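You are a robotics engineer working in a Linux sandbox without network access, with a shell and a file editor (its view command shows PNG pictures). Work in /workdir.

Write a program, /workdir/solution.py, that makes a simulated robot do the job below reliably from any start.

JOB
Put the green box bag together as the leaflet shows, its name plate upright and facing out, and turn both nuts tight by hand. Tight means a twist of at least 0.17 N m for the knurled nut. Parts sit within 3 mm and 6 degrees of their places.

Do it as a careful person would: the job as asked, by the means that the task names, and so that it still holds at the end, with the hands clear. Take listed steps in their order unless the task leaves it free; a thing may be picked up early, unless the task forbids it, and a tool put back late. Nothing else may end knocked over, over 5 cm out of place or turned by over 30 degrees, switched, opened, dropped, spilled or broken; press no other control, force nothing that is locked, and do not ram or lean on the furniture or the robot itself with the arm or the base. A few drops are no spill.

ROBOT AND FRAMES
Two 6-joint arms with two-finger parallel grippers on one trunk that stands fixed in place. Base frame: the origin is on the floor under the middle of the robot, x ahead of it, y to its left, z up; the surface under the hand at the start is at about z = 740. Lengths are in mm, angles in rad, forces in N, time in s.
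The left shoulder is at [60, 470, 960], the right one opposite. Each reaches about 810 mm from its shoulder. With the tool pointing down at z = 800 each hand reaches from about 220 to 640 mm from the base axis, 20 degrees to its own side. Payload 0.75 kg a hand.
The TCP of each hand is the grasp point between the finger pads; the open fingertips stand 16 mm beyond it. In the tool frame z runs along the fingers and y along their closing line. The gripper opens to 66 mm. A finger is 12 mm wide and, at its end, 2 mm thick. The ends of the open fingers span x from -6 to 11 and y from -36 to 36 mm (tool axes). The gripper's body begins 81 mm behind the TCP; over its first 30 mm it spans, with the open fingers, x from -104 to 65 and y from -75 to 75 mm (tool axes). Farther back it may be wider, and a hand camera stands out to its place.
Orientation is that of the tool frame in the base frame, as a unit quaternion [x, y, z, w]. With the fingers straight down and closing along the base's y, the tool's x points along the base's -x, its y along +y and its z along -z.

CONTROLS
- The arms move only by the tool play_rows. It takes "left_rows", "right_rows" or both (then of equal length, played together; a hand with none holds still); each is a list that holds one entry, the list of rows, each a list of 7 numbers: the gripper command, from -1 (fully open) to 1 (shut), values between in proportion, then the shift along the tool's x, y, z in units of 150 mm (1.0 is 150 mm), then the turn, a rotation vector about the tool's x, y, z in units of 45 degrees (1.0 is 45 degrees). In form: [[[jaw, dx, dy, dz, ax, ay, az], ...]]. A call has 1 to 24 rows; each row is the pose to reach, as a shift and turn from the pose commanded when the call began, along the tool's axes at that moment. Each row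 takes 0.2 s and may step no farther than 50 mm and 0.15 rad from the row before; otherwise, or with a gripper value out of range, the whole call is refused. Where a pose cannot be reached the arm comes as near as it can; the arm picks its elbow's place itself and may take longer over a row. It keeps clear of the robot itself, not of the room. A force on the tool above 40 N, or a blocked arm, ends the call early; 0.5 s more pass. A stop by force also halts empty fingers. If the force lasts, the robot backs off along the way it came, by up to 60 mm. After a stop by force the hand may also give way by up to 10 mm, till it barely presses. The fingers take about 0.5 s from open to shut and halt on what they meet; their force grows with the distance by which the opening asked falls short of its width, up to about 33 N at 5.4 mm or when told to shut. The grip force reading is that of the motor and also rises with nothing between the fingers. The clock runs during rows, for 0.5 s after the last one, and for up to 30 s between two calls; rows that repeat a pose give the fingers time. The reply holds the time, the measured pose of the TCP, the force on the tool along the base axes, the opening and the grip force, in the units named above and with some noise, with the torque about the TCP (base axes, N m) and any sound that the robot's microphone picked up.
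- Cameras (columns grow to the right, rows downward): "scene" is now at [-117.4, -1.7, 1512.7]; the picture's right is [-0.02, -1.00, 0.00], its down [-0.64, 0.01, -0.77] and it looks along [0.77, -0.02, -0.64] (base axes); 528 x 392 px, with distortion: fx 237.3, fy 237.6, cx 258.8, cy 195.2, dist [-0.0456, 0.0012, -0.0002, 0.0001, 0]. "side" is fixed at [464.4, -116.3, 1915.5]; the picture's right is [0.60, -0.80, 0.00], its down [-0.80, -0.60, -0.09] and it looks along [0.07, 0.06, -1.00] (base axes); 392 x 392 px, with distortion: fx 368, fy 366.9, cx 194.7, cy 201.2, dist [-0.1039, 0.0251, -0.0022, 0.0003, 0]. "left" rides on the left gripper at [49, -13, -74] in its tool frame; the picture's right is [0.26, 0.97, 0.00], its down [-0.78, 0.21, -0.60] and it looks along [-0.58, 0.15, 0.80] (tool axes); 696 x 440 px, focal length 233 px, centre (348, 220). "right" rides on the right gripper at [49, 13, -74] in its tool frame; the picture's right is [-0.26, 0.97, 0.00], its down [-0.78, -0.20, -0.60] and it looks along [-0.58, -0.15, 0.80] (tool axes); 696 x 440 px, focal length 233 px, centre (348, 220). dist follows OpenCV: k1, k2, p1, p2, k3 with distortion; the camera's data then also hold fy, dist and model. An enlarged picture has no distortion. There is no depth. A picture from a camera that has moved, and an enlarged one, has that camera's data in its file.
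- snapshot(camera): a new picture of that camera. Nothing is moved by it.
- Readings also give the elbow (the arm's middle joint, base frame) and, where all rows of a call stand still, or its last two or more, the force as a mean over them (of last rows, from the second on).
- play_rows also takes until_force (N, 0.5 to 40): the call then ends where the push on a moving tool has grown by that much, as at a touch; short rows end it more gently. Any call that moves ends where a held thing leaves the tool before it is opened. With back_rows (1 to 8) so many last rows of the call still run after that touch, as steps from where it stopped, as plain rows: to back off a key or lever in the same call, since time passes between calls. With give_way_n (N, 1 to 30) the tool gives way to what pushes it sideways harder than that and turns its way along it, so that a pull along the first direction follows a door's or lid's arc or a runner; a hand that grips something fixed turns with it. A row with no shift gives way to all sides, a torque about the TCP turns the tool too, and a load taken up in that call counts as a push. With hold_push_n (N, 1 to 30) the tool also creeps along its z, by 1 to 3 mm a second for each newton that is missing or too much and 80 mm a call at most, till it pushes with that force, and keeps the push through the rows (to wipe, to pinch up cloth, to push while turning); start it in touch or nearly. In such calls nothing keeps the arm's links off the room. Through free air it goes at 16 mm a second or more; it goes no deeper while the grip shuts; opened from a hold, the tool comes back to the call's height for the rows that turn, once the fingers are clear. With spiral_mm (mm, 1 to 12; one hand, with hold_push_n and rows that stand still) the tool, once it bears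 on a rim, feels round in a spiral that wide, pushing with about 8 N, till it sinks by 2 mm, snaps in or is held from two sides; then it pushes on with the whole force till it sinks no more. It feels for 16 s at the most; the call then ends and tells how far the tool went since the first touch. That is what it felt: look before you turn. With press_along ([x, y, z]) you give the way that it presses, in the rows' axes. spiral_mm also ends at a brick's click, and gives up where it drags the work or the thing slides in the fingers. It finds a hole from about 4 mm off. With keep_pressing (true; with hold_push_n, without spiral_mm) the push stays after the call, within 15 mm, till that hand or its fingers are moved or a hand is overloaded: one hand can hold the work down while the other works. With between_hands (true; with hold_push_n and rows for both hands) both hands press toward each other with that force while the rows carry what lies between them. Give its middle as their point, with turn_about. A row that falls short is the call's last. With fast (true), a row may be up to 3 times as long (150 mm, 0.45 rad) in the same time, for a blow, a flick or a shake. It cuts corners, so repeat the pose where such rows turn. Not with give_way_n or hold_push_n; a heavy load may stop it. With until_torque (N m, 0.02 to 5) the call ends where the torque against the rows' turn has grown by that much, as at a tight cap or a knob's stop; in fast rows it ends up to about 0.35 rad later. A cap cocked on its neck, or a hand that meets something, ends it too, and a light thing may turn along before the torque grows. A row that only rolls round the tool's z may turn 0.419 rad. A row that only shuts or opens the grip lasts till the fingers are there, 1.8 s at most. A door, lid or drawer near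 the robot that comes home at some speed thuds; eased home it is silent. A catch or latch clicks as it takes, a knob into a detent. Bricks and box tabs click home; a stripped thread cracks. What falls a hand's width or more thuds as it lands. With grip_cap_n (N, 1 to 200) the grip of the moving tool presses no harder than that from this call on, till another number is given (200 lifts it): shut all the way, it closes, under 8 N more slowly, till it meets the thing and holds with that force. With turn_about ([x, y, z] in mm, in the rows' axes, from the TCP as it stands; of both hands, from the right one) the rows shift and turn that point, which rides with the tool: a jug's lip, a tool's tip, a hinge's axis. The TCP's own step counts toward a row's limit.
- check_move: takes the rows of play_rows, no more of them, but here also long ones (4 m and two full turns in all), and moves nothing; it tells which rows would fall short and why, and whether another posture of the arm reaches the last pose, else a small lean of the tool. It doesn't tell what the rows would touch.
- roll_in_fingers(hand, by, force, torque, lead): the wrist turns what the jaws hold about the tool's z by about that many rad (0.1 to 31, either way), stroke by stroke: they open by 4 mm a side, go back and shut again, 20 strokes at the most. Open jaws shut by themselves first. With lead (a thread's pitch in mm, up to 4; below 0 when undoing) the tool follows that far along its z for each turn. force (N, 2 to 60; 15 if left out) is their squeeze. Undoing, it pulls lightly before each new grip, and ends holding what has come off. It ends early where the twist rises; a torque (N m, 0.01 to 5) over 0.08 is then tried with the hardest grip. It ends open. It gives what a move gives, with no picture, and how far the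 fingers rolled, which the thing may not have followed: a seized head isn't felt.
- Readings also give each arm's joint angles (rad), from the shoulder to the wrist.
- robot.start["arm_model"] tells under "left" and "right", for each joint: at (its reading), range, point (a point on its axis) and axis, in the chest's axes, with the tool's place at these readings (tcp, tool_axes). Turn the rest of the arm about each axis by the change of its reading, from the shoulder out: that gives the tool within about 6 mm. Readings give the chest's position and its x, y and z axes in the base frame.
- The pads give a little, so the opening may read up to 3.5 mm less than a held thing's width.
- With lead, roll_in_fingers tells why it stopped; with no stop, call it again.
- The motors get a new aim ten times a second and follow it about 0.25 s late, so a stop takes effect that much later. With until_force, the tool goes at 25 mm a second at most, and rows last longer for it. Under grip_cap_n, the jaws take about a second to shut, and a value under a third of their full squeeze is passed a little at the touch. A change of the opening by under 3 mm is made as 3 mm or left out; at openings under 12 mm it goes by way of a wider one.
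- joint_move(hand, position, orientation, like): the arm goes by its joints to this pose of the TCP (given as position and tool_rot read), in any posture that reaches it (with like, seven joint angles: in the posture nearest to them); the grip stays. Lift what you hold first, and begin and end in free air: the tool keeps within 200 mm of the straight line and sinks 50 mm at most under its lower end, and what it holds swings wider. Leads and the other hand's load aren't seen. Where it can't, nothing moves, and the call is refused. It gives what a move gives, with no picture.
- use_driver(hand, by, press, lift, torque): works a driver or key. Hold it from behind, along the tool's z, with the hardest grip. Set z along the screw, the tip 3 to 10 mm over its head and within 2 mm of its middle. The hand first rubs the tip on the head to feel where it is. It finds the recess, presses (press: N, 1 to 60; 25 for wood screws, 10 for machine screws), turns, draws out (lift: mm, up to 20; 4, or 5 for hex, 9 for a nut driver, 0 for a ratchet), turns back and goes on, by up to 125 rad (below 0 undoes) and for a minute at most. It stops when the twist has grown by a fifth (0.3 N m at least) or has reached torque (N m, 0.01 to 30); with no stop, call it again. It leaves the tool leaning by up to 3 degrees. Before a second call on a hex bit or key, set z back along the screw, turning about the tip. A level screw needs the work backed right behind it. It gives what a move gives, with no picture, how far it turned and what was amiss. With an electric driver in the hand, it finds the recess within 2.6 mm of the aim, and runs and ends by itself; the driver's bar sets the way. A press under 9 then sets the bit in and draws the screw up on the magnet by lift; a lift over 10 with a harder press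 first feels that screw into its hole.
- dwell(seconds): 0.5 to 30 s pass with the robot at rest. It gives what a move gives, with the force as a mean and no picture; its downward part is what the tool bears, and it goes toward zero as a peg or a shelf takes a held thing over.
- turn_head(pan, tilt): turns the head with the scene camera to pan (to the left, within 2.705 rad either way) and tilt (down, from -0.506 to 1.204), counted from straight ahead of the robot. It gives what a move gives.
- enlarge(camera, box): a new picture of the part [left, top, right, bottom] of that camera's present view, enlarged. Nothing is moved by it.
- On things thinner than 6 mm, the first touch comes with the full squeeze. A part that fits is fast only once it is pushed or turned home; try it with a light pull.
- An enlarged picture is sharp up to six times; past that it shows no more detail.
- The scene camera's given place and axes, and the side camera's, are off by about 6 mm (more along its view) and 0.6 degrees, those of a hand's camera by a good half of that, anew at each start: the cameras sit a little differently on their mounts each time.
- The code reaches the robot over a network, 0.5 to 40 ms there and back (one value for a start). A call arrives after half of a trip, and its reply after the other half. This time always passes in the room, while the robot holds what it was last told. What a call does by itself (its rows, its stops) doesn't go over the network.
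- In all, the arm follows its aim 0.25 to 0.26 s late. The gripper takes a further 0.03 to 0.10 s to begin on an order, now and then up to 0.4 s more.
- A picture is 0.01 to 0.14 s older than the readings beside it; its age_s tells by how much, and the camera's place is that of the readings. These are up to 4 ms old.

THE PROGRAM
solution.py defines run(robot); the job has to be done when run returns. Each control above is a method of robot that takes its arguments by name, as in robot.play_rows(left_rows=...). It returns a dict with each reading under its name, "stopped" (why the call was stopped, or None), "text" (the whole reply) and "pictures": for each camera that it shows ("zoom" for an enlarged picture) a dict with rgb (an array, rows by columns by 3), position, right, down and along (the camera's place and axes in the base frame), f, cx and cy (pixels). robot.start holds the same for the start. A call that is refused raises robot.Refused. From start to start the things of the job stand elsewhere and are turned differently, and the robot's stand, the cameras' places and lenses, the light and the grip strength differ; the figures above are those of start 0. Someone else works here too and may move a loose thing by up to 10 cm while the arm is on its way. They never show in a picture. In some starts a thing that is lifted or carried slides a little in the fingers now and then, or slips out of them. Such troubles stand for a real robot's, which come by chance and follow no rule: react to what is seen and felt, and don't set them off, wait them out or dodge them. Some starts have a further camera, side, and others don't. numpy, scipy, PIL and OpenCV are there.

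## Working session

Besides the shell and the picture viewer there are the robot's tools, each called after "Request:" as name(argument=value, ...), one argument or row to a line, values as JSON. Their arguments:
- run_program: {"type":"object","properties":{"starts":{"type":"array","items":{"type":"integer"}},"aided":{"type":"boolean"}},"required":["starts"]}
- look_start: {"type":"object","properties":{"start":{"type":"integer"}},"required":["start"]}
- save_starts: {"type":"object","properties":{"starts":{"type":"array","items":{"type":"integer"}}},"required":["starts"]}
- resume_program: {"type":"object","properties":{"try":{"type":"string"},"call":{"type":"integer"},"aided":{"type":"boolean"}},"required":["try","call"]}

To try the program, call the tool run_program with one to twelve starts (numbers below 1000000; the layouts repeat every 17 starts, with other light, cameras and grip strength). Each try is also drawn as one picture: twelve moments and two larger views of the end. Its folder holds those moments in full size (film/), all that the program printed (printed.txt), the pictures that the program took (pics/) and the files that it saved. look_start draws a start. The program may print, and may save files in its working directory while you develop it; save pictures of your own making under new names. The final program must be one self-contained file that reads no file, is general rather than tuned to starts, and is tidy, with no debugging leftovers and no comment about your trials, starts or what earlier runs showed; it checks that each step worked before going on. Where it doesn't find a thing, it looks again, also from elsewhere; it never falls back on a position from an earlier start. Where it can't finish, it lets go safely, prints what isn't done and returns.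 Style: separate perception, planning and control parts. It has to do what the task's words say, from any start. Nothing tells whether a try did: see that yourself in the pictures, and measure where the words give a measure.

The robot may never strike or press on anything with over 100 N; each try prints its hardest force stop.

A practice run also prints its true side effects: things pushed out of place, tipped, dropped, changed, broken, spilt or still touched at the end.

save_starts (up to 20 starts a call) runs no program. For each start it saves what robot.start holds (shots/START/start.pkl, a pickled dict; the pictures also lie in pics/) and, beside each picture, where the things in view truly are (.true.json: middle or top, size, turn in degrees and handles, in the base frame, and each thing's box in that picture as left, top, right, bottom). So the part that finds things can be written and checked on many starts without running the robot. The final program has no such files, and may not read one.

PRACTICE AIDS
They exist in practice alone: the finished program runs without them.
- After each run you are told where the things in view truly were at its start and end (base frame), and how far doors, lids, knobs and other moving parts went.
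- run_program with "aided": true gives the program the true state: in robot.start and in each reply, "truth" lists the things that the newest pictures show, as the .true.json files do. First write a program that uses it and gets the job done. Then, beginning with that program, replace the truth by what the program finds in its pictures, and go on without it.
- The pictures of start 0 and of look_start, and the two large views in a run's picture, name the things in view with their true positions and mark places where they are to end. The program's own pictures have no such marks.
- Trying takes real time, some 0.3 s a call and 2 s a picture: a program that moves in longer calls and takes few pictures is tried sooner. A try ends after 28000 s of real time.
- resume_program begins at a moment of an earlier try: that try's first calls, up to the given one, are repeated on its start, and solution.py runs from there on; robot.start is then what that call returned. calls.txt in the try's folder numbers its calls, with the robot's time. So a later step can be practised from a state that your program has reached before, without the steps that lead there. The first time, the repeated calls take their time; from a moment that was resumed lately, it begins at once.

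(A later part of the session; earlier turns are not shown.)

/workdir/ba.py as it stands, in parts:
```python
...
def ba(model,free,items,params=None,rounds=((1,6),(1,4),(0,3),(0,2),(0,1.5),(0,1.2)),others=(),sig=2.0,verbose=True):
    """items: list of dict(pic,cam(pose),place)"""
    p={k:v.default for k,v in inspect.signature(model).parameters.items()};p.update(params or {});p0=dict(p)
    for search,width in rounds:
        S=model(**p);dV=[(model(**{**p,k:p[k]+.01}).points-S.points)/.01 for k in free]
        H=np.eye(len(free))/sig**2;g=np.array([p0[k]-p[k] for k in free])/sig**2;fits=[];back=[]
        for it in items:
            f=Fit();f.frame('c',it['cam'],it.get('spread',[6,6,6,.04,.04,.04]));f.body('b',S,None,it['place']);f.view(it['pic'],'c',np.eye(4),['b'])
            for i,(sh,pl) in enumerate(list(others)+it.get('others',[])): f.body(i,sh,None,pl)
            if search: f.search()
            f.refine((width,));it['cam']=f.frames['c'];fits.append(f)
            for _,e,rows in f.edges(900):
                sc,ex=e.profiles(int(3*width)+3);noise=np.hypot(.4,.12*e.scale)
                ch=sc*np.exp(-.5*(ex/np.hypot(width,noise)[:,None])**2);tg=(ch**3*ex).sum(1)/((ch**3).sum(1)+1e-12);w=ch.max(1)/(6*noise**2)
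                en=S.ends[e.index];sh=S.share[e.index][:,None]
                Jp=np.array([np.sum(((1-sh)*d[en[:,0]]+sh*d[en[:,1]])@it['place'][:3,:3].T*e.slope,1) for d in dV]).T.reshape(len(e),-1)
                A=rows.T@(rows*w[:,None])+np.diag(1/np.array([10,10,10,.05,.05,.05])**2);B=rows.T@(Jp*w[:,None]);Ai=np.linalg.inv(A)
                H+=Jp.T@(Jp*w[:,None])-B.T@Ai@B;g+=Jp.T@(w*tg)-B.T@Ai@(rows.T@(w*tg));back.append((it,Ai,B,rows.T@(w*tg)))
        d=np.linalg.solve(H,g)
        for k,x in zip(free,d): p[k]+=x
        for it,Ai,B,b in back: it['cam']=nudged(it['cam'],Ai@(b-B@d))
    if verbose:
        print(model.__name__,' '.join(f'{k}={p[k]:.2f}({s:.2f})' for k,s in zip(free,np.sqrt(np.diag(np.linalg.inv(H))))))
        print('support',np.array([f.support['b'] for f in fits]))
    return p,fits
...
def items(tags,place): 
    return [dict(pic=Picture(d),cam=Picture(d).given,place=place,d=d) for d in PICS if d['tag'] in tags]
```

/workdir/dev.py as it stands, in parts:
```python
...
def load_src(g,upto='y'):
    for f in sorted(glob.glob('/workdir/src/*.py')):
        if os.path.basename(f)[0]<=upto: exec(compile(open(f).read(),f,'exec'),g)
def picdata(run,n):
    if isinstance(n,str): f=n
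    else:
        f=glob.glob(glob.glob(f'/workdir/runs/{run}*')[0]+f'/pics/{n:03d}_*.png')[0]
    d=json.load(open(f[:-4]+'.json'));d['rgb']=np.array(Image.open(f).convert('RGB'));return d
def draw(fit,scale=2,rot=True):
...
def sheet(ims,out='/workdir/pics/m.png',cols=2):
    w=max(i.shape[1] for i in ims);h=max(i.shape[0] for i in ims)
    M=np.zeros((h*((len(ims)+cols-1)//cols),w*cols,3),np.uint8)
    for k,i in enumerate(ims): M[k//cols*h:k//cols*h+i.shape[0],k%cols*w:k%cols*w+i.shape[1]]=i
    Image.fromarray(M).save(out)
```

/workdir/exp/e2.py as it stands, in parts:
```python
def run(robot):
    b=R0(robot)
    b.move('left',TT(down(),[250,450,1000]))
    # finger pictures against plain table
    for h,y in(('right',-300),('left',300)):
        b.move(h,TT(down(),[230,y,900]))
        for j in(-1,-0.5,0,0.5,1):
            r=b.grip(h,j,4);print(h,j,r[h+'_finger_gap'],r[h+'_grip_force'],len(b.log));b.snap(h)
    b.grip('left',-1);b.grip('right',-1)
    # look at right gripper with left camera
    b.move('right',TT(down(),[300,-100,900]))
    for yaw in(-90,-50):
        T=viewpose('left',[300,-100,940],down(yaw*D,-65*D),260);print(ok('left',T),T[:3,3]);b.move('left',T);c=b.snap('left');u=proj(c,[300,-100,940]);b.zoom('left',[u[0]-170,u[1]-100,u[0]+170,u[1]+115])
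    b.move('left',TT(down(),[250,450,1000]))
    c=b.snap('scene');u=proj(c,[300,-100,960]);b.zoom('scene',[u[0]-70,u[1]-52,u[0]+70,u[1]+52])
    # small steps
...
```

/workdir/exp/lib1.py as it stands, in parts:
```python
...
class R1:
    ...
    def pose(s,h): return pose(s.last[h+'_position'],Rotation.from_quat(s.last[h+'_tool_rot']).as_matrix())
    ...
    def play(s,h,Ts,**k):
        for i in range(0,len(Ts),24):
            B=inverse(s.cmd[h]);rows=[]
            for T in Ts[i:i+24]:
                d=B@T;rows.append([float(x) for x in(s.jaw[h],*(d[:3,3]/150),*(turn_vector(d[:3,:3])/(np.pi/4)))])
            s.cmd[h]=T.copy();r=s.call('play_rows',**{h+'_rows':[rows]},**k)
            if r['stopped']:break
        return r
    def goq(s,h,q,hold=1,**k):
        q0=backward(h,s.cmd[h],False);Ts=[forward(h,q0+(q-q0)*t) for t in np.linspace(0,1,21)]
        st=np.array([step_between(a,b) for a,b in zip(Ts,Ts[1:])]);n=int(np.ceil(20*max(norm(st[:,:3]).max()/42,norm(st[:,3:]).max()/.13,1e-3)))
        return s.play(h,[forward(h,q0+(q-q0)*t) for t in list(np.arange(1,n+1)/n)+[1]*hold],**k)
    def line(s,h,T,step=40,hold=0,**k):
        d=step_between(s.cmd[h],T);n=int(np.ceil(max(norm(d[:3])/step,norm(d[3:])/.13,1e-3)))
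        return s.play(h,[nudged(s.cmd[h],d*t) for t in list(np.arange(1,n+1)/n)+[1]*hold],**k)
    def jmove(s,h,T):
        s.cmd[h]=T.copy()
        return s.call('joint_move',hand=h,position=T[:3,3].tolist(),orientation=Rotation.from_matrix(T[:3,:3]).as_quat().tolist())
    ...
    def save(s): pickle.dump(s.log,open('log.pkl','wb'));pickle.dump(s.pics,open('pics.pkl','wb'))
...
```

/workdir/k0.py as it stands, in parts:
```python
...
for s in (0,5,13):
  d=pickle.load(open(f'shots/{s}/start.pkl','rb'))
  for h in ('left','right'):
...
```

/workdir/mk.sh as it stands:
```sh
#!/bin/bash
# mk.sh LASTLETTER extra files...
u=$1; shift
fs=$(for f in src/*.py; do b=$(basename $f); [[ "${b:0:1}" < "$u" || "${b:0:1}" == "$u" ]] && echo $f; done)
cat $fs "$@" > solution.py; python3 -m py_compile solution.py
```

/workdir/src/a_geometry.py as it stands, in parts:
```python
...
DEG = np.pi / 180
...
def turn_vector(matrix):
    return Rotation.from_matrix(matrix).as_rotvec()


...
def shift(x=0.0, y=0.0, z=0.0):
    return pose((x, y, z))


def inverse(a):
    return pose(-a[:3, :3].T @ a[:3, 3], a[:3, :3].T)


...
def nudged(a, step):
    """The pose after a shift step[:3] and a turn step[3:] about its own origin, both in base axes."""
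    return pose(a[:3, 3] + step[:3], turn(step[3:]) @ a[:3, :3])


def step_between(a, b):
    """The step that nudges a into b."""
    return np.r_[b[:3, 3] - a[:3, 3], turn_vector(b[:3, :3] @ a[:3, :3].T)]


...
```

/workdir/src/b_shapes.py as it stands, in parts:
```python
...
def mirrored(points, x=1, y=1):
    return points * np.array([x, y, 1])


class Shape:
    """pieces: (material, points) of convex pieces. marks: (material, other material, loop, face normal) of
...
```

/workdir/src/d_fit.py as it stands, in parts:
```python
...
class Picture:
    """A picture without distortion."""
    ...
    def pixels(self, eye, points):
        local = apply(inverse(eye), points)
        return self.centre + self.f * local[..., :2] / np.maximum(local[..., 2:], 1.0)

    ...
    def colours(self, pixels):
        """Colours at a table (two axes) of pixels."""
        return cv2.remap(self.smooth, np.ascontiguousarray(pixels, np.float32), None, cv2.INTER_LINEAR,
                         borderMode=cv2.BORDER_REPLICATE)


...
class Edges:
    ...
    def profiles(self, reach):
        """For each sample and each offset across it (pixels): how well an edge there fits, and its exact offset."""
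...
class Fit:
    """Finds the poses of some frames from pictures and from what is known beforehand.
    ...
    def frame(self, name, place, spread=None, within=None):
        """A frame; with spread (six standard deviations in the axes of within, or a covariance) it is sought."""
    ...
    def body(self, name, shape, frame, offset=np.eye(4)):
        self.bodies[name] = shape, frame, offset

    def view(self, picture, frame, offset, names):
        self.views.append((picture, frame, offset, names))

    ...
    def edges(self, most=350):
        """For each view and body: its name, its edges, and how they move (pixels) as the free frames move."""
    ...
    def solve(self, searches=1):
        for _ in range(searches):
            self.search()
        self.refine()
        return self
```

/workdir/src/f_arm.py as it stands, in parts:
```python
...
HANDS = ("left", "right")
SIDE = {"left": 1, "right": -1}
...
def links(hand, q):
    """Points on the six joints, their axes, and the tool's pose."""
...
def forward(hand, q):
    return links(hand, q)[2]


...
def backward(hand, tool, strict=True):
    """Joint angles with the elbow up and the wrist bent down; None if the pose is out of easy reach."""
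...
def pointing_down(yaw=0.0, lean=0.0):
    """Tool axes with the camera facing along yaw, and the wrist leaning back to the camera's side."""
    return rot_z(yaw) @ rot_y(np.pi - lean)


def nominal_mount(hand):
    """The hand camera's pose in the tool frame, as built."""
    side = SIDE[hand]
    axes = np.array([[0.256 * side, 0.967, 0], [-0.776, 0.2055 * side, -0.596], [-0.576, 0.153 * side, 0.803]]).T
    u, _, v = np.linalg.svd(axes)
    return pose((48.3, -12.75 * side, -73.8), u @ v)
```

View /workdir/pics/m.png

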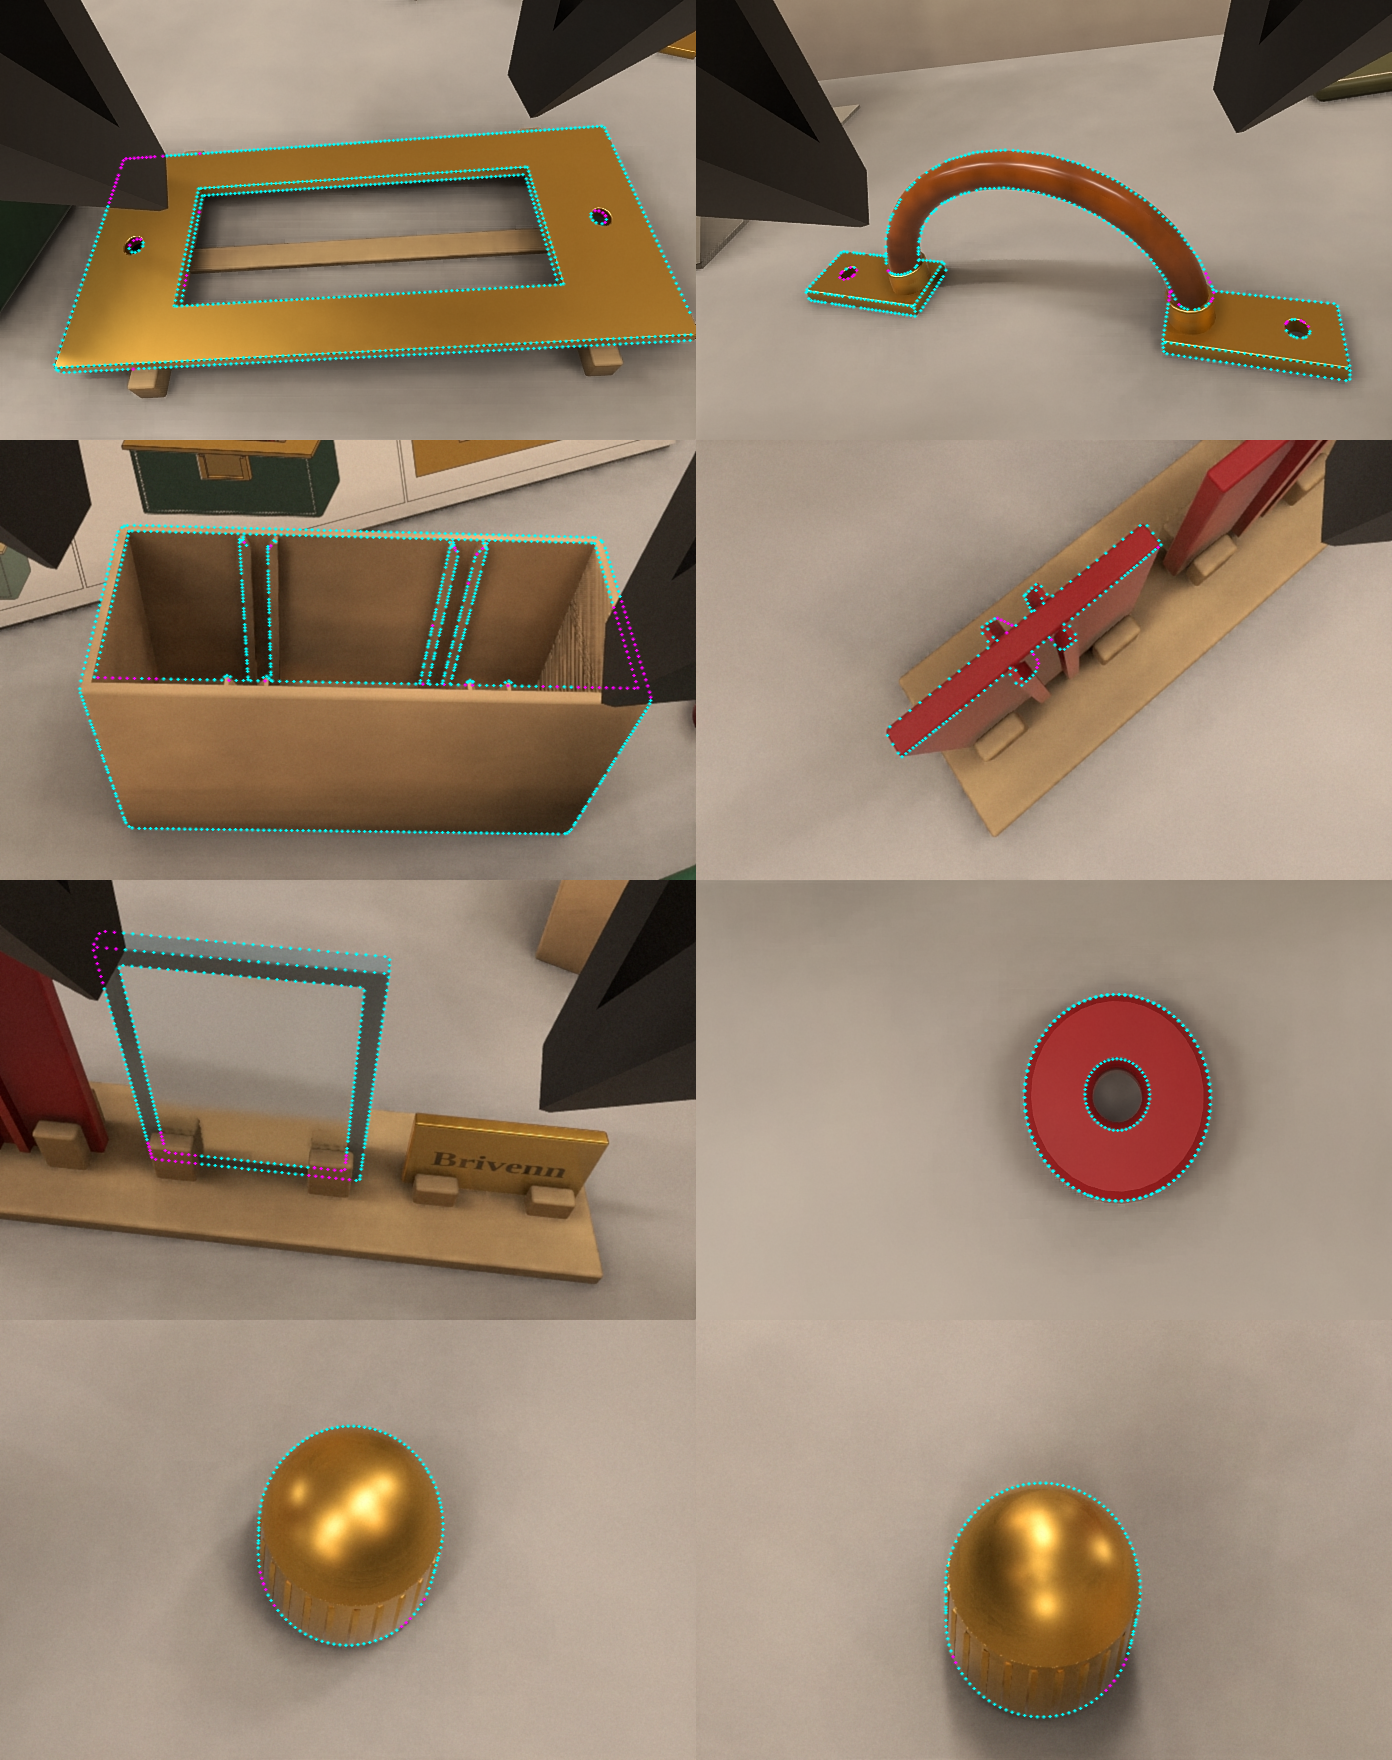

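```bash
cd /workdir; cat > t3.py <<'E'
from dev import *
load_src(globals(),'f')
from scipy.optimize import least_squares
D=pickle.load(open('bagcams.pkl','rb'))
def rd(r,h): return pose(r[h+'_position'],Rotation.from_quat(r[h+'_tool_rot']).as_matrix())
for h in HANDS:
    X=[(np.delete(r[h+'_joint angles'],2),T,C,c[h],rd(r,h)) for cam,r,c,T,C,tag in D if cam==h]
    print(h)
    for q,T,C,c,R in X:
        tool=T@inverse(nominal_mount(h));s=step_between(R,tool)
        print(q,s[:3].round(1),(s[3:]/DEG).round(1),((backward(h,tool,False)-q)*1000).round(0),np.sqrt(np.diag(C))[:3].max().round(2))
    def res(x):
        return np.concatenate([step_between(forward(h,q+x[:6])@nudged(nominal_mount(h),x[6:12]),T)*[1,1,1,200,200,200] for q,T,C,c,R in X]+[x[6:12]/[3.5,3.5,3.5,.006,.006,.006]*.5])
    s=least_squares(res,np.zeros(12));print(s.x[:6]*1000,s.x[6:9],s.x[9:]/DEG,s.fun[:-6].reshape(-1,6).std(0))
E
python3 t3.py
```

```text
left
[ 0.43  0.96  0.43  0.6   1.75 -1.47] [-1.4  1.1 -0.8] [0.5 1.5 1.1] [ -3.  11. -14.   7.  17.  34.] 0.63
[ 0.61  0.26  1.82  0.81  0.67 -1.28] [-0.1 -1.  -2.4] [-0.2  1.6  1. ] [-2.  9. -8.  5. 11. 26.] 0.33
[ 0.69  0.65  1.06  0.39  1.18 -1.01] [ 0.4  0.4 -3. ] [0.3 1.4 1.3] [ -3.  10. -12.   5.  13.  27.] 0.28
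[ 0.77  0.3   1.57  0.34  0.73 -0.57] [ 1.3 -0.  -3.2] [0.1 1.4 1.1] [-4. 11. -9.  2. 11. 27.] 0.31
[ 0.79  0.62  0.72  0.17  1.53 -0.52] [ 1.3 -0.  -2.9] [0.4 1.1 1.6] [ -3.  21. -33.   2.  25.  30.] 0.53
[ 0.9   0.47  1.21  0.03  1.14 -0.09] [ 1.9  1.1 -3.8] [0.3 0.9 1.5] [-3. 12. -8.  0. 10. 27.] 0.37
[ 0.93  0.91  0.55 -0.05  1.41  0.18] [ 2.5  1.3 -4.1] [0.4 0.6 1.7] [ -3.  25. -37.  -3.  25.  25.] 0.32
[ 1.    0.13  1.71 -0.16  0.74  0.27] [ 2.5  1.  -4.4] [0.  0.7 1.7] [-3. 11. -4. -7.  5. 33.] 0.37
[ 1.07  0.61  1.11 -0.24  1.13  0.67] [ 3.2  2.1 -3.9] [0.5 0.2 1.8] [ -2.  14. -11.  -9.  11.  30.] 0.33
[ 1.11  0.69  0.66 -0.2   1.6   0.7 ] [ 2.5  1.4 -4.1] [0.5 0.1 1.7] [ -3.  13. -11.  -8.  12.  27.] 0.51
[ 1.21  0.97  0.51 -0.47  1.52  1.24] [ 4.1  2.7 -4.1] [ 0.5 -0.3  1.9] [ -5.  33. -46. -11.  30.  16.] 0.3
[ 1.35  0.58  1.28 -0.76  1.13  1.47] [ 5.2  3.3 -3.5] [-0.2 -0.4  1.7] [ -7.  11.  -1. -15.   9.  31.] 0.31
[-4.3   9.24 -3.61 -0.47 13.81 25.98] [-1.97 -0.37  0.19] [-0.07 -0.47  0.01] [0.57 0.46 1.15 0.18 0.38 0.2 ]
right
[ 0.34  0.91  0.44  0.51  1.88 -1.66] [-2.7  3.8  2.1] [ 3.7 -0.9  0.2] [-10. -77. 157.  41. -98. -61.] 0.73
[ 0.36  0.45  1.42  0.56  1.26 -1.55] [3.1 4.8 3.1] [ 3.2 -1.1 -1.2] [ -9. -11.  26.  59. -42. -31.] 0.31
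[ 0.4   0.19  1.94  0.79  0.8  -1.48] [6.5 1.5 4. ] [ 2.3 -1.2 -2.1] [ -9.  -4.  10.  62. -35. -33.] 0.31
[ 0.55  0.7   0.93  0.41  1.46 -1.44] [-0.8  5.3  2.3] [ 3.5 -0.4 -0.3] [ -7. -24.  50.  54. -58. -32.] 0.62
[ 0.76  0.82  0.46  0.03  1.86 -0.76] [-1.6  4.4 -2.7] [3.1 1.  1.1] [-11. -41.  88.  54. -73. -21.] 0.79
[ 0.67  0.34  1.23  0.11  1.45 -0.66] [-0.3  6.2 -0.2] [3.3 0.4 0.3] [ -8.  -8.  22.  52. -40. -21.] 0.47
[ 0.61 -0.08  1.94  0.38  0.74 -0.63] [4.1 3.5 4.4] [ 2.6 -0.4 -1. ] [ -9.  -3.   5.  51. -34. -21.] 0.36
[ 0.82  0.14  1.94 -0.13  0.37  0.18] [3.7 1.2 2.1] [ 2.2 -0.1 -1.1] [-10.   0.   5.  28. -33.  -2.] 0.21
[ 0.91  0.17  1.58 -0.11  1.06  0.3 ] [-0.5  4.4 -1.1] [ 2.5  0.8 -0. ] [-10.  -5.  15.  44. -40. -15.] 0.37
[ 0.84  0.77  0.67 -0.02  1.66  0.35] [-0.6  2.9 -3. ] [3.1 1.  0.8] [-12. -29.  63.  49. -61. -22.] 0.42
[ 0.98  0.54  1.09 -0.21  1.37  0.9 ] [-1.2  2.1 -3.7] [2.5 1.2 0.6] [-12. -15.  33.  44. -46. -17.] 0.36
[ 1.11  0.16  1.76 -0.51  0.89  1.03] [-1.4  1.  -3. ] [ 1.8  1.5 -0. ] [-12.  -5.  12.  36. -33. -10.] 0.33
[ 1.03  0.81  0.5  -0.22  1.78  1.24] [-1.2  0.7 -4.3] [2.2 1.6 1.4] [-14. -50. 103.  49. -76. -11.] 0.47
[ 1.04  0.02  2.19 -0.97  0.39  1.28] [ 0.1  0.5 -1.9] [ 1.5  1.1 -0.7] [ -8.   2.   5.   8. -23.  20.] 0.29
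[ 1.28  0.69  1.   -0.66  1.5   1.65] [-1.4 -1.6 -7.4] [1.2 2.4 0.6] [-12. -18.  38.  41. -40.  -6.] 0.32
[0.79 0.9  0.56 0.03 1.58 2.89] [-5.1  1.  -2.6] [2.8 0.5 0.6] [ -7. -64. 136.  44. -96. -20.] 0.54
[ 0.78  0.44  1.5   0.17  0.95 -0.53] [2.1 5.5 0.1] [ 2.9  0.2 -0.7] [-11.  -0.  13.  52. -41. -24.] 0.66
[ 0.9   0.29  1.8  -0.12  0.62  0.23] [ 2.2  3.  -0.2] [ 2.2  0.4 -1. ] [ -8.   0.   6.  36. -36.  -5.] 0.61
[ 0.88  0.56  1.24 -0.09  1.13  0.33] [ 0.3  3.3 -2.2] [ 2.7  0.8 -0. ] [-11.  -8.  25.  46. -46. -20.] 0.8
[ 1.08  0.5   1.42 -0.49  1.07  1.28] [-1.   0.1 -5.2] [ 1.9  1.7 -0. ] [-13.  -7.  21.  38. -37.  -9.] 1.05
[ 1.04  1.02  0.43 -0.28  1.77  1.8 ] [-3.1 -1.3 -5.7] [2.3 1.7 1. ] [ -11.  -80.  166.   47. -108.    3.] 0.71
[-10.25 -13.06  13.79  48.44 -22.83 -19.23] [-0.63 -0.59  5.15] [ 0.11 -0.33  0.  ] [1.35 1.61 1.36 0.36 0.71 0.26]
```

```bash
cd /workdir; cat > t3.py <<'E'
from dev import *
load_src(globals(),'f')
from scipy.optimize import least_squares
D=pickle.load(open('bagcams.pkl','rb'))
def rd(r,h): return pose(r[h+'_position'],Rotation.from_quat(r[h+'_tool_rot']).as_matrix())
def grav(h,q):
    p,a,T=links(h,q);M=[(1,(p[1]+p[2])/2*.6+.4*p[2],.8),(2,(p[2]+p[3])/2,.75),(5,p[4]+100*T[:3,2],.9)]
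    t=np.zeros(6)
    for j in range(6):
        for k,c,m in M:
            if j<=k: t[j]+=a[j]@np.cross((c-p[j])/1000,[0,0,-9.8*m])
    return t
for h in HANDS:
    X=[(np.delete(r[h+'_joint angles'],2),T,C,backward(h,c[h],False),rd(r,h)) for cam,r,c,T,C,tag in D if cam==h]
    X=[(backward(h,R,False),T,np.linalg.cholesky(np.linalg.inv(C+np.diag([.2,.2,.2,.001,.001,.001])**2)).T,c,grav(h,q)) for q,T,C,c,R in X]
    for name,use in(('off',[]),('sag',[0]),('sag+hyst',[0,1]),('sag+base',[0,2]),('sag+base+hyst',[0,1,2]),('all',[0,1,2,3])):
        def res(x,raw=False):
            k=[x[12+6*i:18+6*i]*(i in use) for i in range(4)]
            out=[]
            for q,T,W,c,g in X:
                e=step_between(nudged(forward(h,q+x[:6]+k[0]*g+k[1]*np.tanh((c-q-[0,-.012,.008,0,-.008,0])/.004)+k[3]*np.tanh(g/.05)),k[2]*[100,100,100,0,0,0])@nudged(nominal_mount(h),x[6:12]),T)
                out.append(e*[1,1,1,1/DEG,1/DEG,1/DEG] if raw else W@e)
            return np.array(out) if raw else np.concatenate(out+[x[6:12]/[3.5,3.5,3.5,.006,.006,.006],x[12:]/.03,x[:6]/.04])
        s=least_squares(res,np.zeros(36));print(h,name,round(s.cost*2/len(X)/6,2),'res',res(s.x,1).std(0));print('    ',s.x[:6]*1000,s.x[6:9],s.x[9:12]/DEG,*[(s.x[12+6*i:18+6*i]*1000).round(1) for i in use])
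E
python3 t3.py
```

```text
left off 2.06 res [0.57 0.44 0.95 0.09 0.15 0.07]
     [-4.8   5.55 -0.21  0.85 12.02 23.41] [-1.97 -0.45  1.35] [-0.1  -0.34 -0.02]
left sag 1.93 res [0.54 0.47 0.94 0.11 0.13 0.06]
     [-4.87  8.74  8.85  1.04 11.68 23.31] [-1.87 -0.44  1.2 ] [-0.1  -0.33 -0.02] [-0.  -0.3 -2.6 -2.1  3.6  0. ]
left sag+hyst 1.69 res [0.48 0.45 0.92 0.1  0.14 0.08]
     [-4.82  7.3  12.68  1.08 10.64 24.3 ] [-1.96 -0.41  1.  ] [-0.09 -0.33 -0.02] [-0.  -0.1 -3.5 -1.1  5.2  0. ] [ 0.8 -0.4  0.7  1.5  0.7 -0.9]
left sag+base 1.4 res [0.46 0.34 0.89 0.09 0.12 0.06]
     [-2.88  5.83  9.5   0.87 11.08 25.36] [-0.42 -0.7   3.09] [-0.12 -0.52 -0.03] [ 0.  -0.1 -1.5  3.9  3.1 -0. ] [19.2 -2.4 32.6  0.   0.   0. ]
left sag+base+hyst 1.26 res [0.42 0.34 0.84 0.08 0.13 0.07]
     [-1.94  5.35 14.68  0.92  9.93 26.55] [-0.57 -0.84  2.91] [-0.14 -0.51 -0.03] [ 0.   0.  -2.7  4.5  4.   0. ] [ 0.3 -0.1  1.1  1.2  1.1 -0.1] [23.   2.2 31.4  0.   0.   0. ]
left all 1.22 res [0.4  0.33 0.85 0.08 0.14 0.07]
     [-1.83  3.37 11.75  0.85 11.45 26.74] [-0.49 -0.82  2.99] [-0.15 -0.5  -0.03] [ 0.   0.1 -3.7  2.8  8.   0. ] [ 0.3 -0.1  1.2  1.   1.4 -0.3] [23.2  2.4 32.2 -0.   0.  -0. ] [-0.   1.9  6.6  0.4 -2.8  0. ]
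right off 12.59 res [1.36 1.45 0.79 0.23 0.35 0.12]
     [-10.05  -2.55   4.86  48.32 -17.79 -17.69] [-0.52 -0.8   2.45] [ 0.07 -0.48 -0.02]
right sag 7.14 res [1.35 1.37 0.45 0.29 0.31 0.14]
     [-10.41 -20.82   4.77  48.57 -18.53 -18.55] [-0.68 -0.52  3.98] [ 0.14 -0.47 -0.02] [ 0.   1.5  1.5 12.  -8.5  0. ]
right sag+hyst 6.89 res [1.34 1.35 0.46 0.29 0.31 0.15]
     [-10.44 -21.15   3.16  48.6  -19.88 -17.97] [-0.6  -0.52  4.14] [ 0.14 -0.47 -0.02] [-0.   1.5  1.3 12.8 -6.5  0. ] [ 0.5  0.  -2.7  0.4  1.8 -1.2]
right sag+base 0.65 res [0.35 0.28 0.27 0.05 0.13 0.07]
     [-17.68   4.66  -5.26  48.52 -20.91 -25.42] [-2.03 -1.43  3.88] [-0.03 -0.15 -0.03] [-0.  -0.1 -1.1 -3.1  0.3  0. ] [-74.6 -14.8  -2.8   0.    0.    0. ]
right sag+base+hyst 0.62 res [0.35 0.26 0.27 0.04 0.13 0.06]
     [-17.38   5.06  -2.72  48.4  -21.97 -25.28] [-1.99 -1.38  3.95] [-0.03 -0.14 -0.03] [ 0.  -0.1 -1.2 -3.1  1.4  0. ] [-0.   0.1  2.   0.2  1.1  0.3] [-73.5 -16.1  -1.7   0.    0.    0. ]
right all 0.61 res [0.35 0.27 0.26 0.04 0.13 0.06]
     [-17.45   3.29  -1.86  48.4  -22.02 -25.34] [-1.99 -1.39  3.95] [-0.03 -0.14 -0.03] [ 0.  -0.1 -1.2 -3.1  0.8  0. ] [-0.   0.2  1.8  0.2  1.1  0.3] [-73.9 -15.9  -1.6  -0.   -0.   -0. ] [-0.   1.9 -1.  -0.   0.2  0. ]
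```

```bash
cd /workdir
cat > t4.py <<'E'
from dev import *
load_src(globals(),'f')
M=nudged(nominal_mount('right'),np.array([-2,-1.4,3.9,-.03*DEG,-.15*DEG,-.03*DEG]))
ims=[]
for n,g,sg in((5,33,-1),(7,24.95,-1),(5,33,1)):
    p=Picture(picdata('004',n));xs=np.arange(-30,50,.16);zs=np.arange(-90,25,.16);X,Z=np.meshgrid(xs,zs)
    im=p.colours(p.pixels(M,np.stack([X,np.full_like(X,sg*g),Z],-1)));im=(255*(im/255)**.5).astype(np.uint8).copy()
    for x in range(-30,50,10): cv2.line(im,(int((x+30)/.16),0),(int((x+30)/.16),800),(0,255,255) if x else (255,0,0),1)
    for z in range(-90,25,10): cv2.line(im,(0,int((z+90)/.16)),(800,int((z+90)/.16)),(0,255,255) if z else (255,0,0),1)
    ims.append(im)
sheet(ims,cols=3)
E
python3 t4.py
```

```text
(no output)
```

View /workdir/pics/m.png

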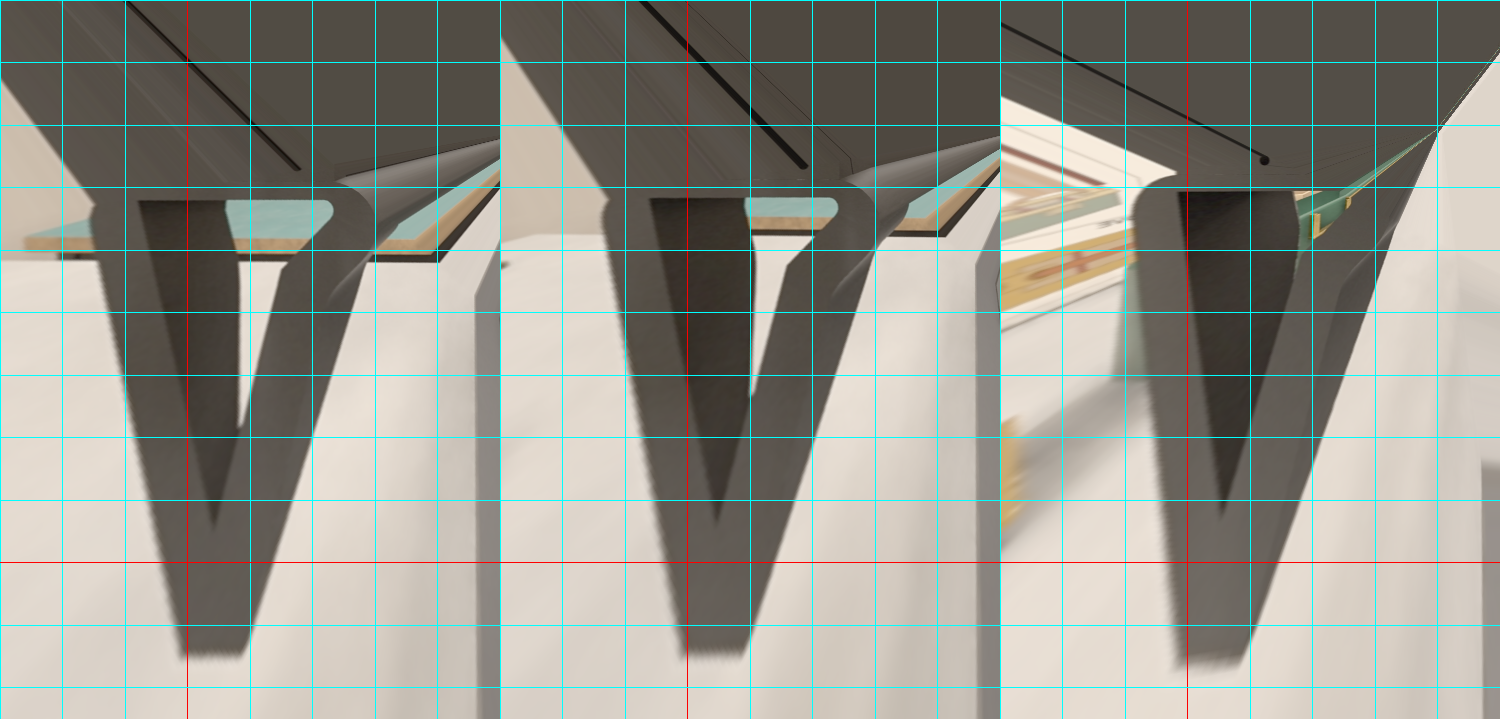

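```bash
cd /workdir; cat > t5.py <<'E'
from dev import *
import inspect
load_src(globals(),'f')
def finger(s,zt=15.5,b0=-1.3,f0=8.7,b1=-12,f1=19,y0=0,t0=2,t1=17,of0=8.7,of1=19,ob1=-12):
    z1=-40
    tip=np.array([(b0,y0,zt),(f0,y0,zt),(b1,y0,z1),(f1,y0,z1),(b0,t0,zt),(of0,t0,zt),(ob1,t1,z1),(of1,t1,z1)])
    return Shape([('black',mirrored(tip,y=s))],grain=1,keep=lambda p:p[:,2]>-30)
p={k:v.default for k,v in inspect.signature(finger).parameters.items() if k!='s'};free='zt b0 f0 b1 f1 y0 t0 t1 of1'.split();p0=dict(p)
def build(p): q=dict(p);q['of0']=q['f0'];q['ob1']=q['b1'];return [finger(s,**q) for s in(1,-1)]
IT=[]
for h,ns,gs in(('right',(5,7,9,11,14),(66,49.9,33,16.9,0)),('left',(17,19,22,24,26),(66,49.9,33,16.1,0))):
    IT.append(dict(h=h,s=0,cam=nominal_mount(h),v=[(Picture(picdata('004',n)),g) for n,g in zip(ns,gs)]))
for s in range(1,17):
    d=pickle.load(open(f'shots/{s}/start.pkl','rb'))
    for h in HANDS: IT.append(dict(h=h,s=s,cam=nominal_mount(h),v=[(Picture(d['pictures'][h]),d[h+'_finger_gap'])]))
SP=np.array([2.5,2.5,2.5,.005,.005,.005])
for search,width in((1,4),(1,3),(1,3),(0,2),(0,2),(0,1.5),(0,1.2),(0,1.2),(0,1.2)):
    S=build(p);dV=[[(a.points-b.points)/.01 for a,b in zip(build({**p,k:p[k]+.01}),S)] for k in free]
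    H=np.eye(len(free))/9;g=np.array([p0[k]-p[k] for k in free])/9;back=[];fits=[]
    for it in IT:
        A=np.diag(1/SP**2);bb=-A@step_between(nominal_mount(it['h']),it['cam']);B=np.zeros((6,len(free)))
        for k,(pic,gap) in enumerate(it['v']):
            f=Fit();f.frame('c',nominal_mount(it['h']),SP)
            for i,s in enumerate((1,-1)): f.body(i,S[i],None,shift(y=s*gap/2))
            f.view(pic,'c',np.eye(4),[0,1])
            if search and k==0: f.solve(2);it['cam']=f.frames['c'];bb=-A@step_between(nominal_mount(it['h']),it['cam'])
            f.frames['c']=it['cam'];fits.append(f)
            for i,e,rows in f.edges(900):
                sc,ex=e.profiles(int(3*width)+3);noise=np.hypot(.4,.12*e.scale)
                ch=sc*np.exp(-.5*(ex/np.hypot(width,noise)[:,None])**2);tg=(ch**3*ex).sum(1)/((ch**3).sum(1)+1e-12);w=ch.max(1)/(6*noise**2)*~e.same
                en=S[i].ends[e.index];sh=S[i].share[e.index][:,None]
                Jp=np.array([np.sum(((1-sh)*d[i][en[:,0]]+sh*d[i][en[:,1]])*e.slope,1) for d in dV]).T
                A+=rows.T@(rows*w[:,None]);B+=rows.T@(Jp*w[:,None]);bb+=rows.T@(w*tg);H+=Jp.T@(Jp*w[:,None]);g+=Jp.T@(w*tg)
        Ai=np.linalg.inv(A);H-=B.T@Ai@B;g-=B.T@Ai@bb;back.append((it,Ai,B,bb))
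    d=np.linalg.solve(H,g)
    for k,x in zip(free,d): p[k]+=x
    for it,Ai,B,b in back: it['cam']=nudged(it['cam'],Ai@(b-B@d));it['sd']=np.sqrt(np.diag(Ai))
print(' '.join(f'{k}={p[k]:.2f}({s:.2f})' for k,s in zip(free,np.sqrt(np.diag(np.linalg.inv(H))))))
E=np.array([step_between(nominal_mount(it['h']),it['cam'])*[1,1,1,57.3,57.3,57.3] for it in IT]);print(E[:8]);print(E.mean(0),E.std(0),IT[0]['sd'],IT[3]['sd'])
sheet([draw(fits[i],1)[0] for i in(0,3,4,7,13,20)])
E
python3 t5.py
```

```text
zt=16.20(0.48) b0=-1.91(0.43) f0=7.32(0.43) b1=-19.46(0.46) f1=19.00(3.00) y0=4.53(0.09) t0=0.33(0.07) t1=22.32(0.30) of1=20.46(0.44)
[[-2.47 -1.64  3.18 -0.39  0.21 -0.06]
 [-1.22  0.32  1.64  0.45  0.16  0.26]
 [ 0.28  0.37 -5.88  0.21 -0.16 -0.23]
 [ 1.05  2.28 -4.43 -0.23 -0.01 -0.05]
 [ 1.16 -1.59 -4.14  0.39 -0.19 -0.31]
 [-3.58  0.45  0.84 -0.   -0.02 -0.33]
 [-0.32  1.32 -2.17  0.26 -0.1   0.06]
 [ 2.73 -1.65  0.65  0.09  0.12 -0.57]]
[ 0.16 -0.05 -0.96  0.02 -0.01 -0.07] [2.83 1.72 3.04 0.25 0.18 0.21] [0.12 0.2  0.17 0.   0.   0.  ] [0.24 0.42 0.37 0.   0.   0.  ]
```

View /workdir/pics/m.png

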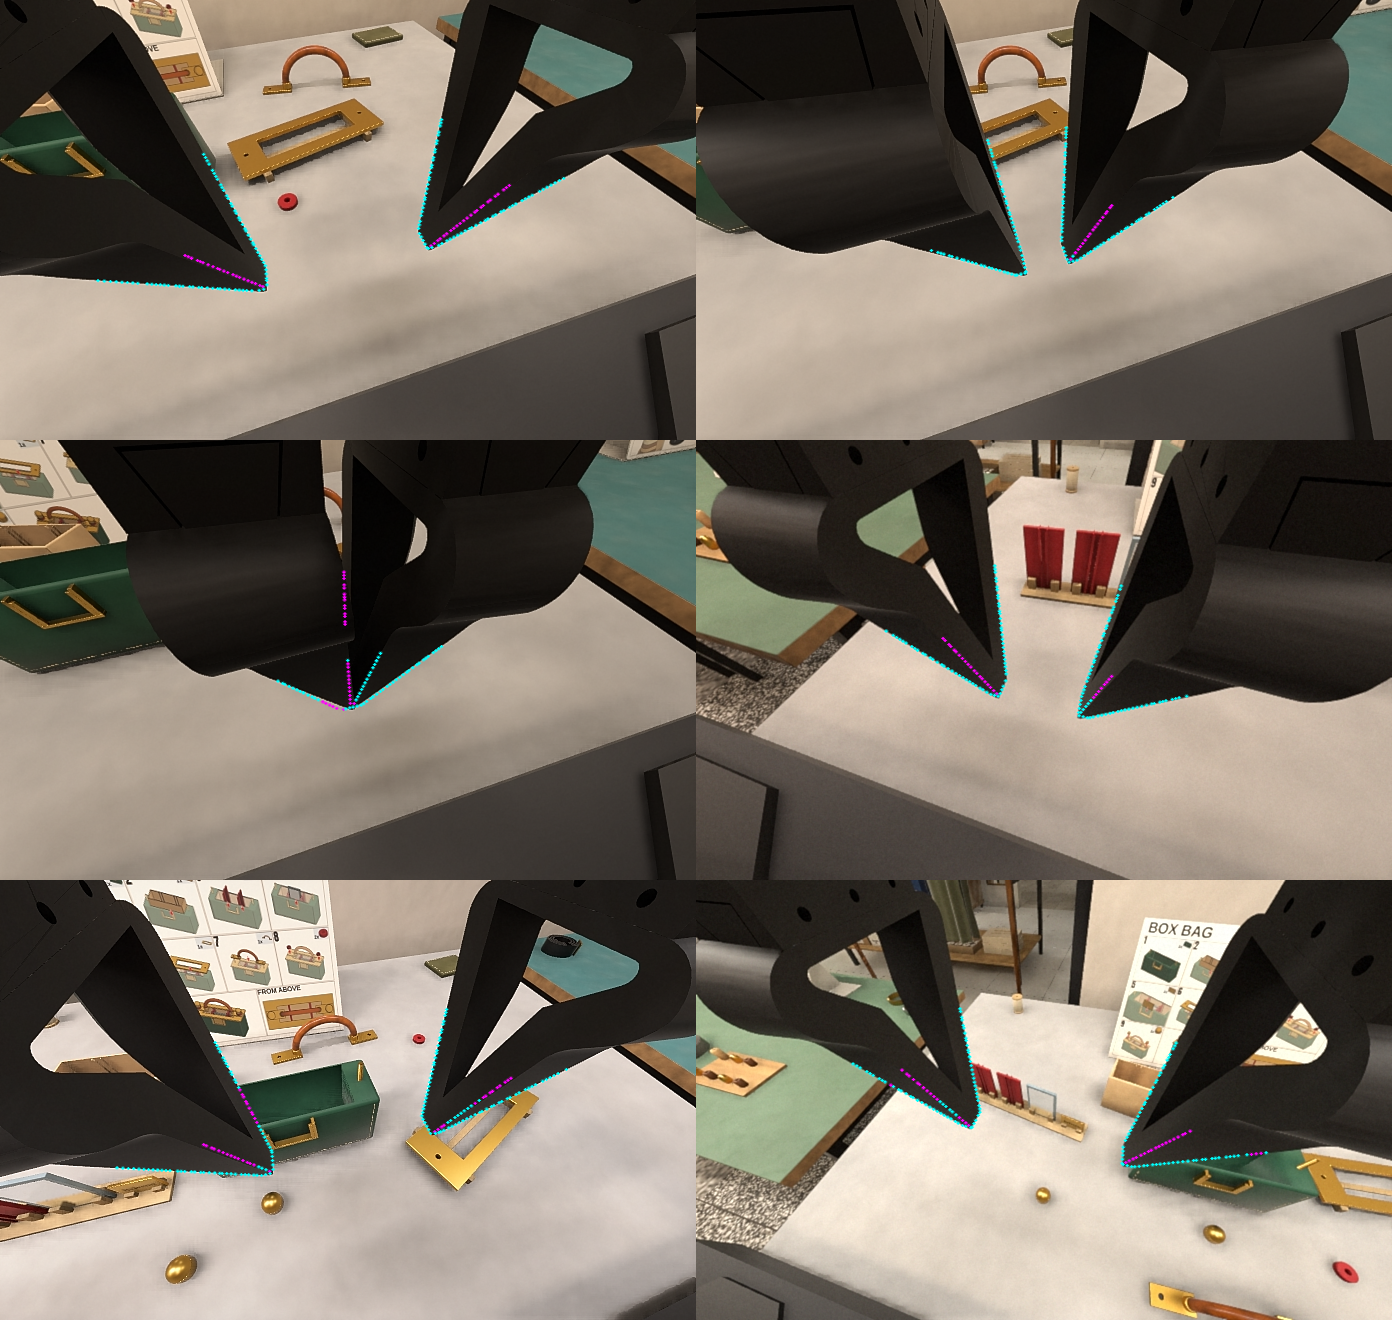

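```bash
cd /workdir; python3 - <<'E'
s=open('t5.py').read()
s=s.replace("zt=15.5,b0=-1.3,f0=8.7,b1=-12,f1=19,y0=0,t0=2,t1=17,of0=8.7,of1=19,ob1=-12","zt=16,b0=-1.9,f0=7.5,b1=-17,f1=17,y0=0.3,y1=3,t0=1.5,t1=22,of0=8.7,of1=20,ob1=-12")
s=s.replace("(b1,y0,z1),(f1,y0,z1)","(b1,y1,z1),(f1,y1,z1)").replace("'zt b0 f0 b1 f1 y0 t0 t1 of1'","'zt b0 f0 b1 y0 y1 t0 t1 of1'").replace("q['ob1']=q['b1'];","q['ob1']=q['b1'];q['f1']=q['of1'];")
s=s.replace("A=np.diag(1/SP**2);bb=-A@step_between(nominal_mount(it['h']),it['cam']);","it['m']=nudged(nominal_mount(it['h']),np.array({'left':[-.5,-.8,3,-.13*DEG,-.5*DEG,-.03*DEG],'right':[-2,-1.4,3.9,-.03*DEG,-.15*DEG,-.03*DEG]}[it['h']])*(it['s']==0));A=np.diag(1/(SP if it['s'] else SP/4)**2);bb=-A@step_between(it['m'],it['cam']);")
s=s.replace("bb=-A@step_between(nominal_mount(it['h']),it['cam'])\n","bb=-A@step_between(it['m'],it['cam'])\n")
open('t5.py','w').write(s)
E
python3 t5.py
```

```text
zt=15.92(0.37) b0=-1.44(0.33) f0=8.45(0.33) b1=-21.23(0.38) y0=-0.02(0.06) y1=5.38(0.10) t0=1.47(0.19) t1=25.26(0.33) of1=19.95(0.33)
[[-2.19 -1.16  4.32 -0.07 -0.13  0.05]
 [-0.76 -0.6   3.05 -0.08 -0.42 -0.03]
 [ 0.21  0.13 -5.04  0.06 -0.09 -0.26]
 [ 1.1   2.66 -3.64 -0.05 -0.06  0.02]
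 [ 1.05 -1.8  -3.24  0.22 -0.08 -0.3 ]
 [-3.71  0.85  1.71  0.24  0.06 -0.24]
 [-0.37  0.97 -1.3   0.07 -0.1  -0.03]
 [ 2.81 -1.45  1.47  0.21  0.06 -0.54]]
[ 0.19  0.15 -0.06  0.   -0.06 -0.02] [2.78 1.68 2.98 0.13 0.13 0.24] [0.08 0.1  0.15 0.   0.   0.  ] [0.23 0.42 0.36 0.   0.   0.  ]
```

```bash
cd /workdir
cat > exp/e4.py <<'E'
def run(robot):
    b=R1(robot)
    home={h:pose([250,SIDE[h]*450,1000],pointing_down()) for h in HANDS}
    for h in HANDS: b.jmove(h,home[h])
    h='left';q0=backward(h,pose([330,0,930],pointing_down(-90*DEG,10*DEG)));b.goq(h,q0);print(q0)
    for j,(amp,st) in enumerate(((10,1.5),(32,3),(24,2),(16,2),(12,1.5),(10,2))):
        q=q0.copy();out=[]
        n=int(amp/st)
        for s in [1]*n+[-1]*(2*n)+[1]*n:
            q[j]+=s*st/1000;b.play(h,[forward(h,q)]);out.append(((q-q0)[j]*1000,*((b.q(h)-q0)*1000)))
        out=np.array(out);print(j,' '.join(f'{a:.0f}:{c:.0f}' for a,c in out[:,[0,j+1]]),'others',np.ptp(out[:,1:],axis=0).round())
    b.goq(h,backward(h,home[h]))
    for h,p in(('right',[231,-323,756]),('right',[231,-283,756]),('left',[224,231,760]),('left',[233,137,760])):
        res=[]
        for yaw in(-135,-90,-45,0,45,90,135,180):
          for lean in(0,20):
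            T=pose(p,pointing_down(yaw*DEG,lean*DEG))
            if backward(h,T) is None: continue
            B=inverse(b.cmd[h]);rows=[]
            for X in(shift(z=200)@T,T):
                d=B@X;rows.append([float(x) for x in(-1,*(d[:3,3]/150),*(turn_vector(d[:3,:3])/(np.pi/4)))])
            r=robot.check_move(**{h+'_rows':[rows]});res.append((yaw,lean,r['text']))
        print(h,p,[(y,l) for y,l,t in res if 'short' in t],len(res));print(set(t[:200] for y,l,t in res).pop())
    b.save()
E
./mk.sh f exp/lib1.py exp/e4.py
```

```text
(no output)
```

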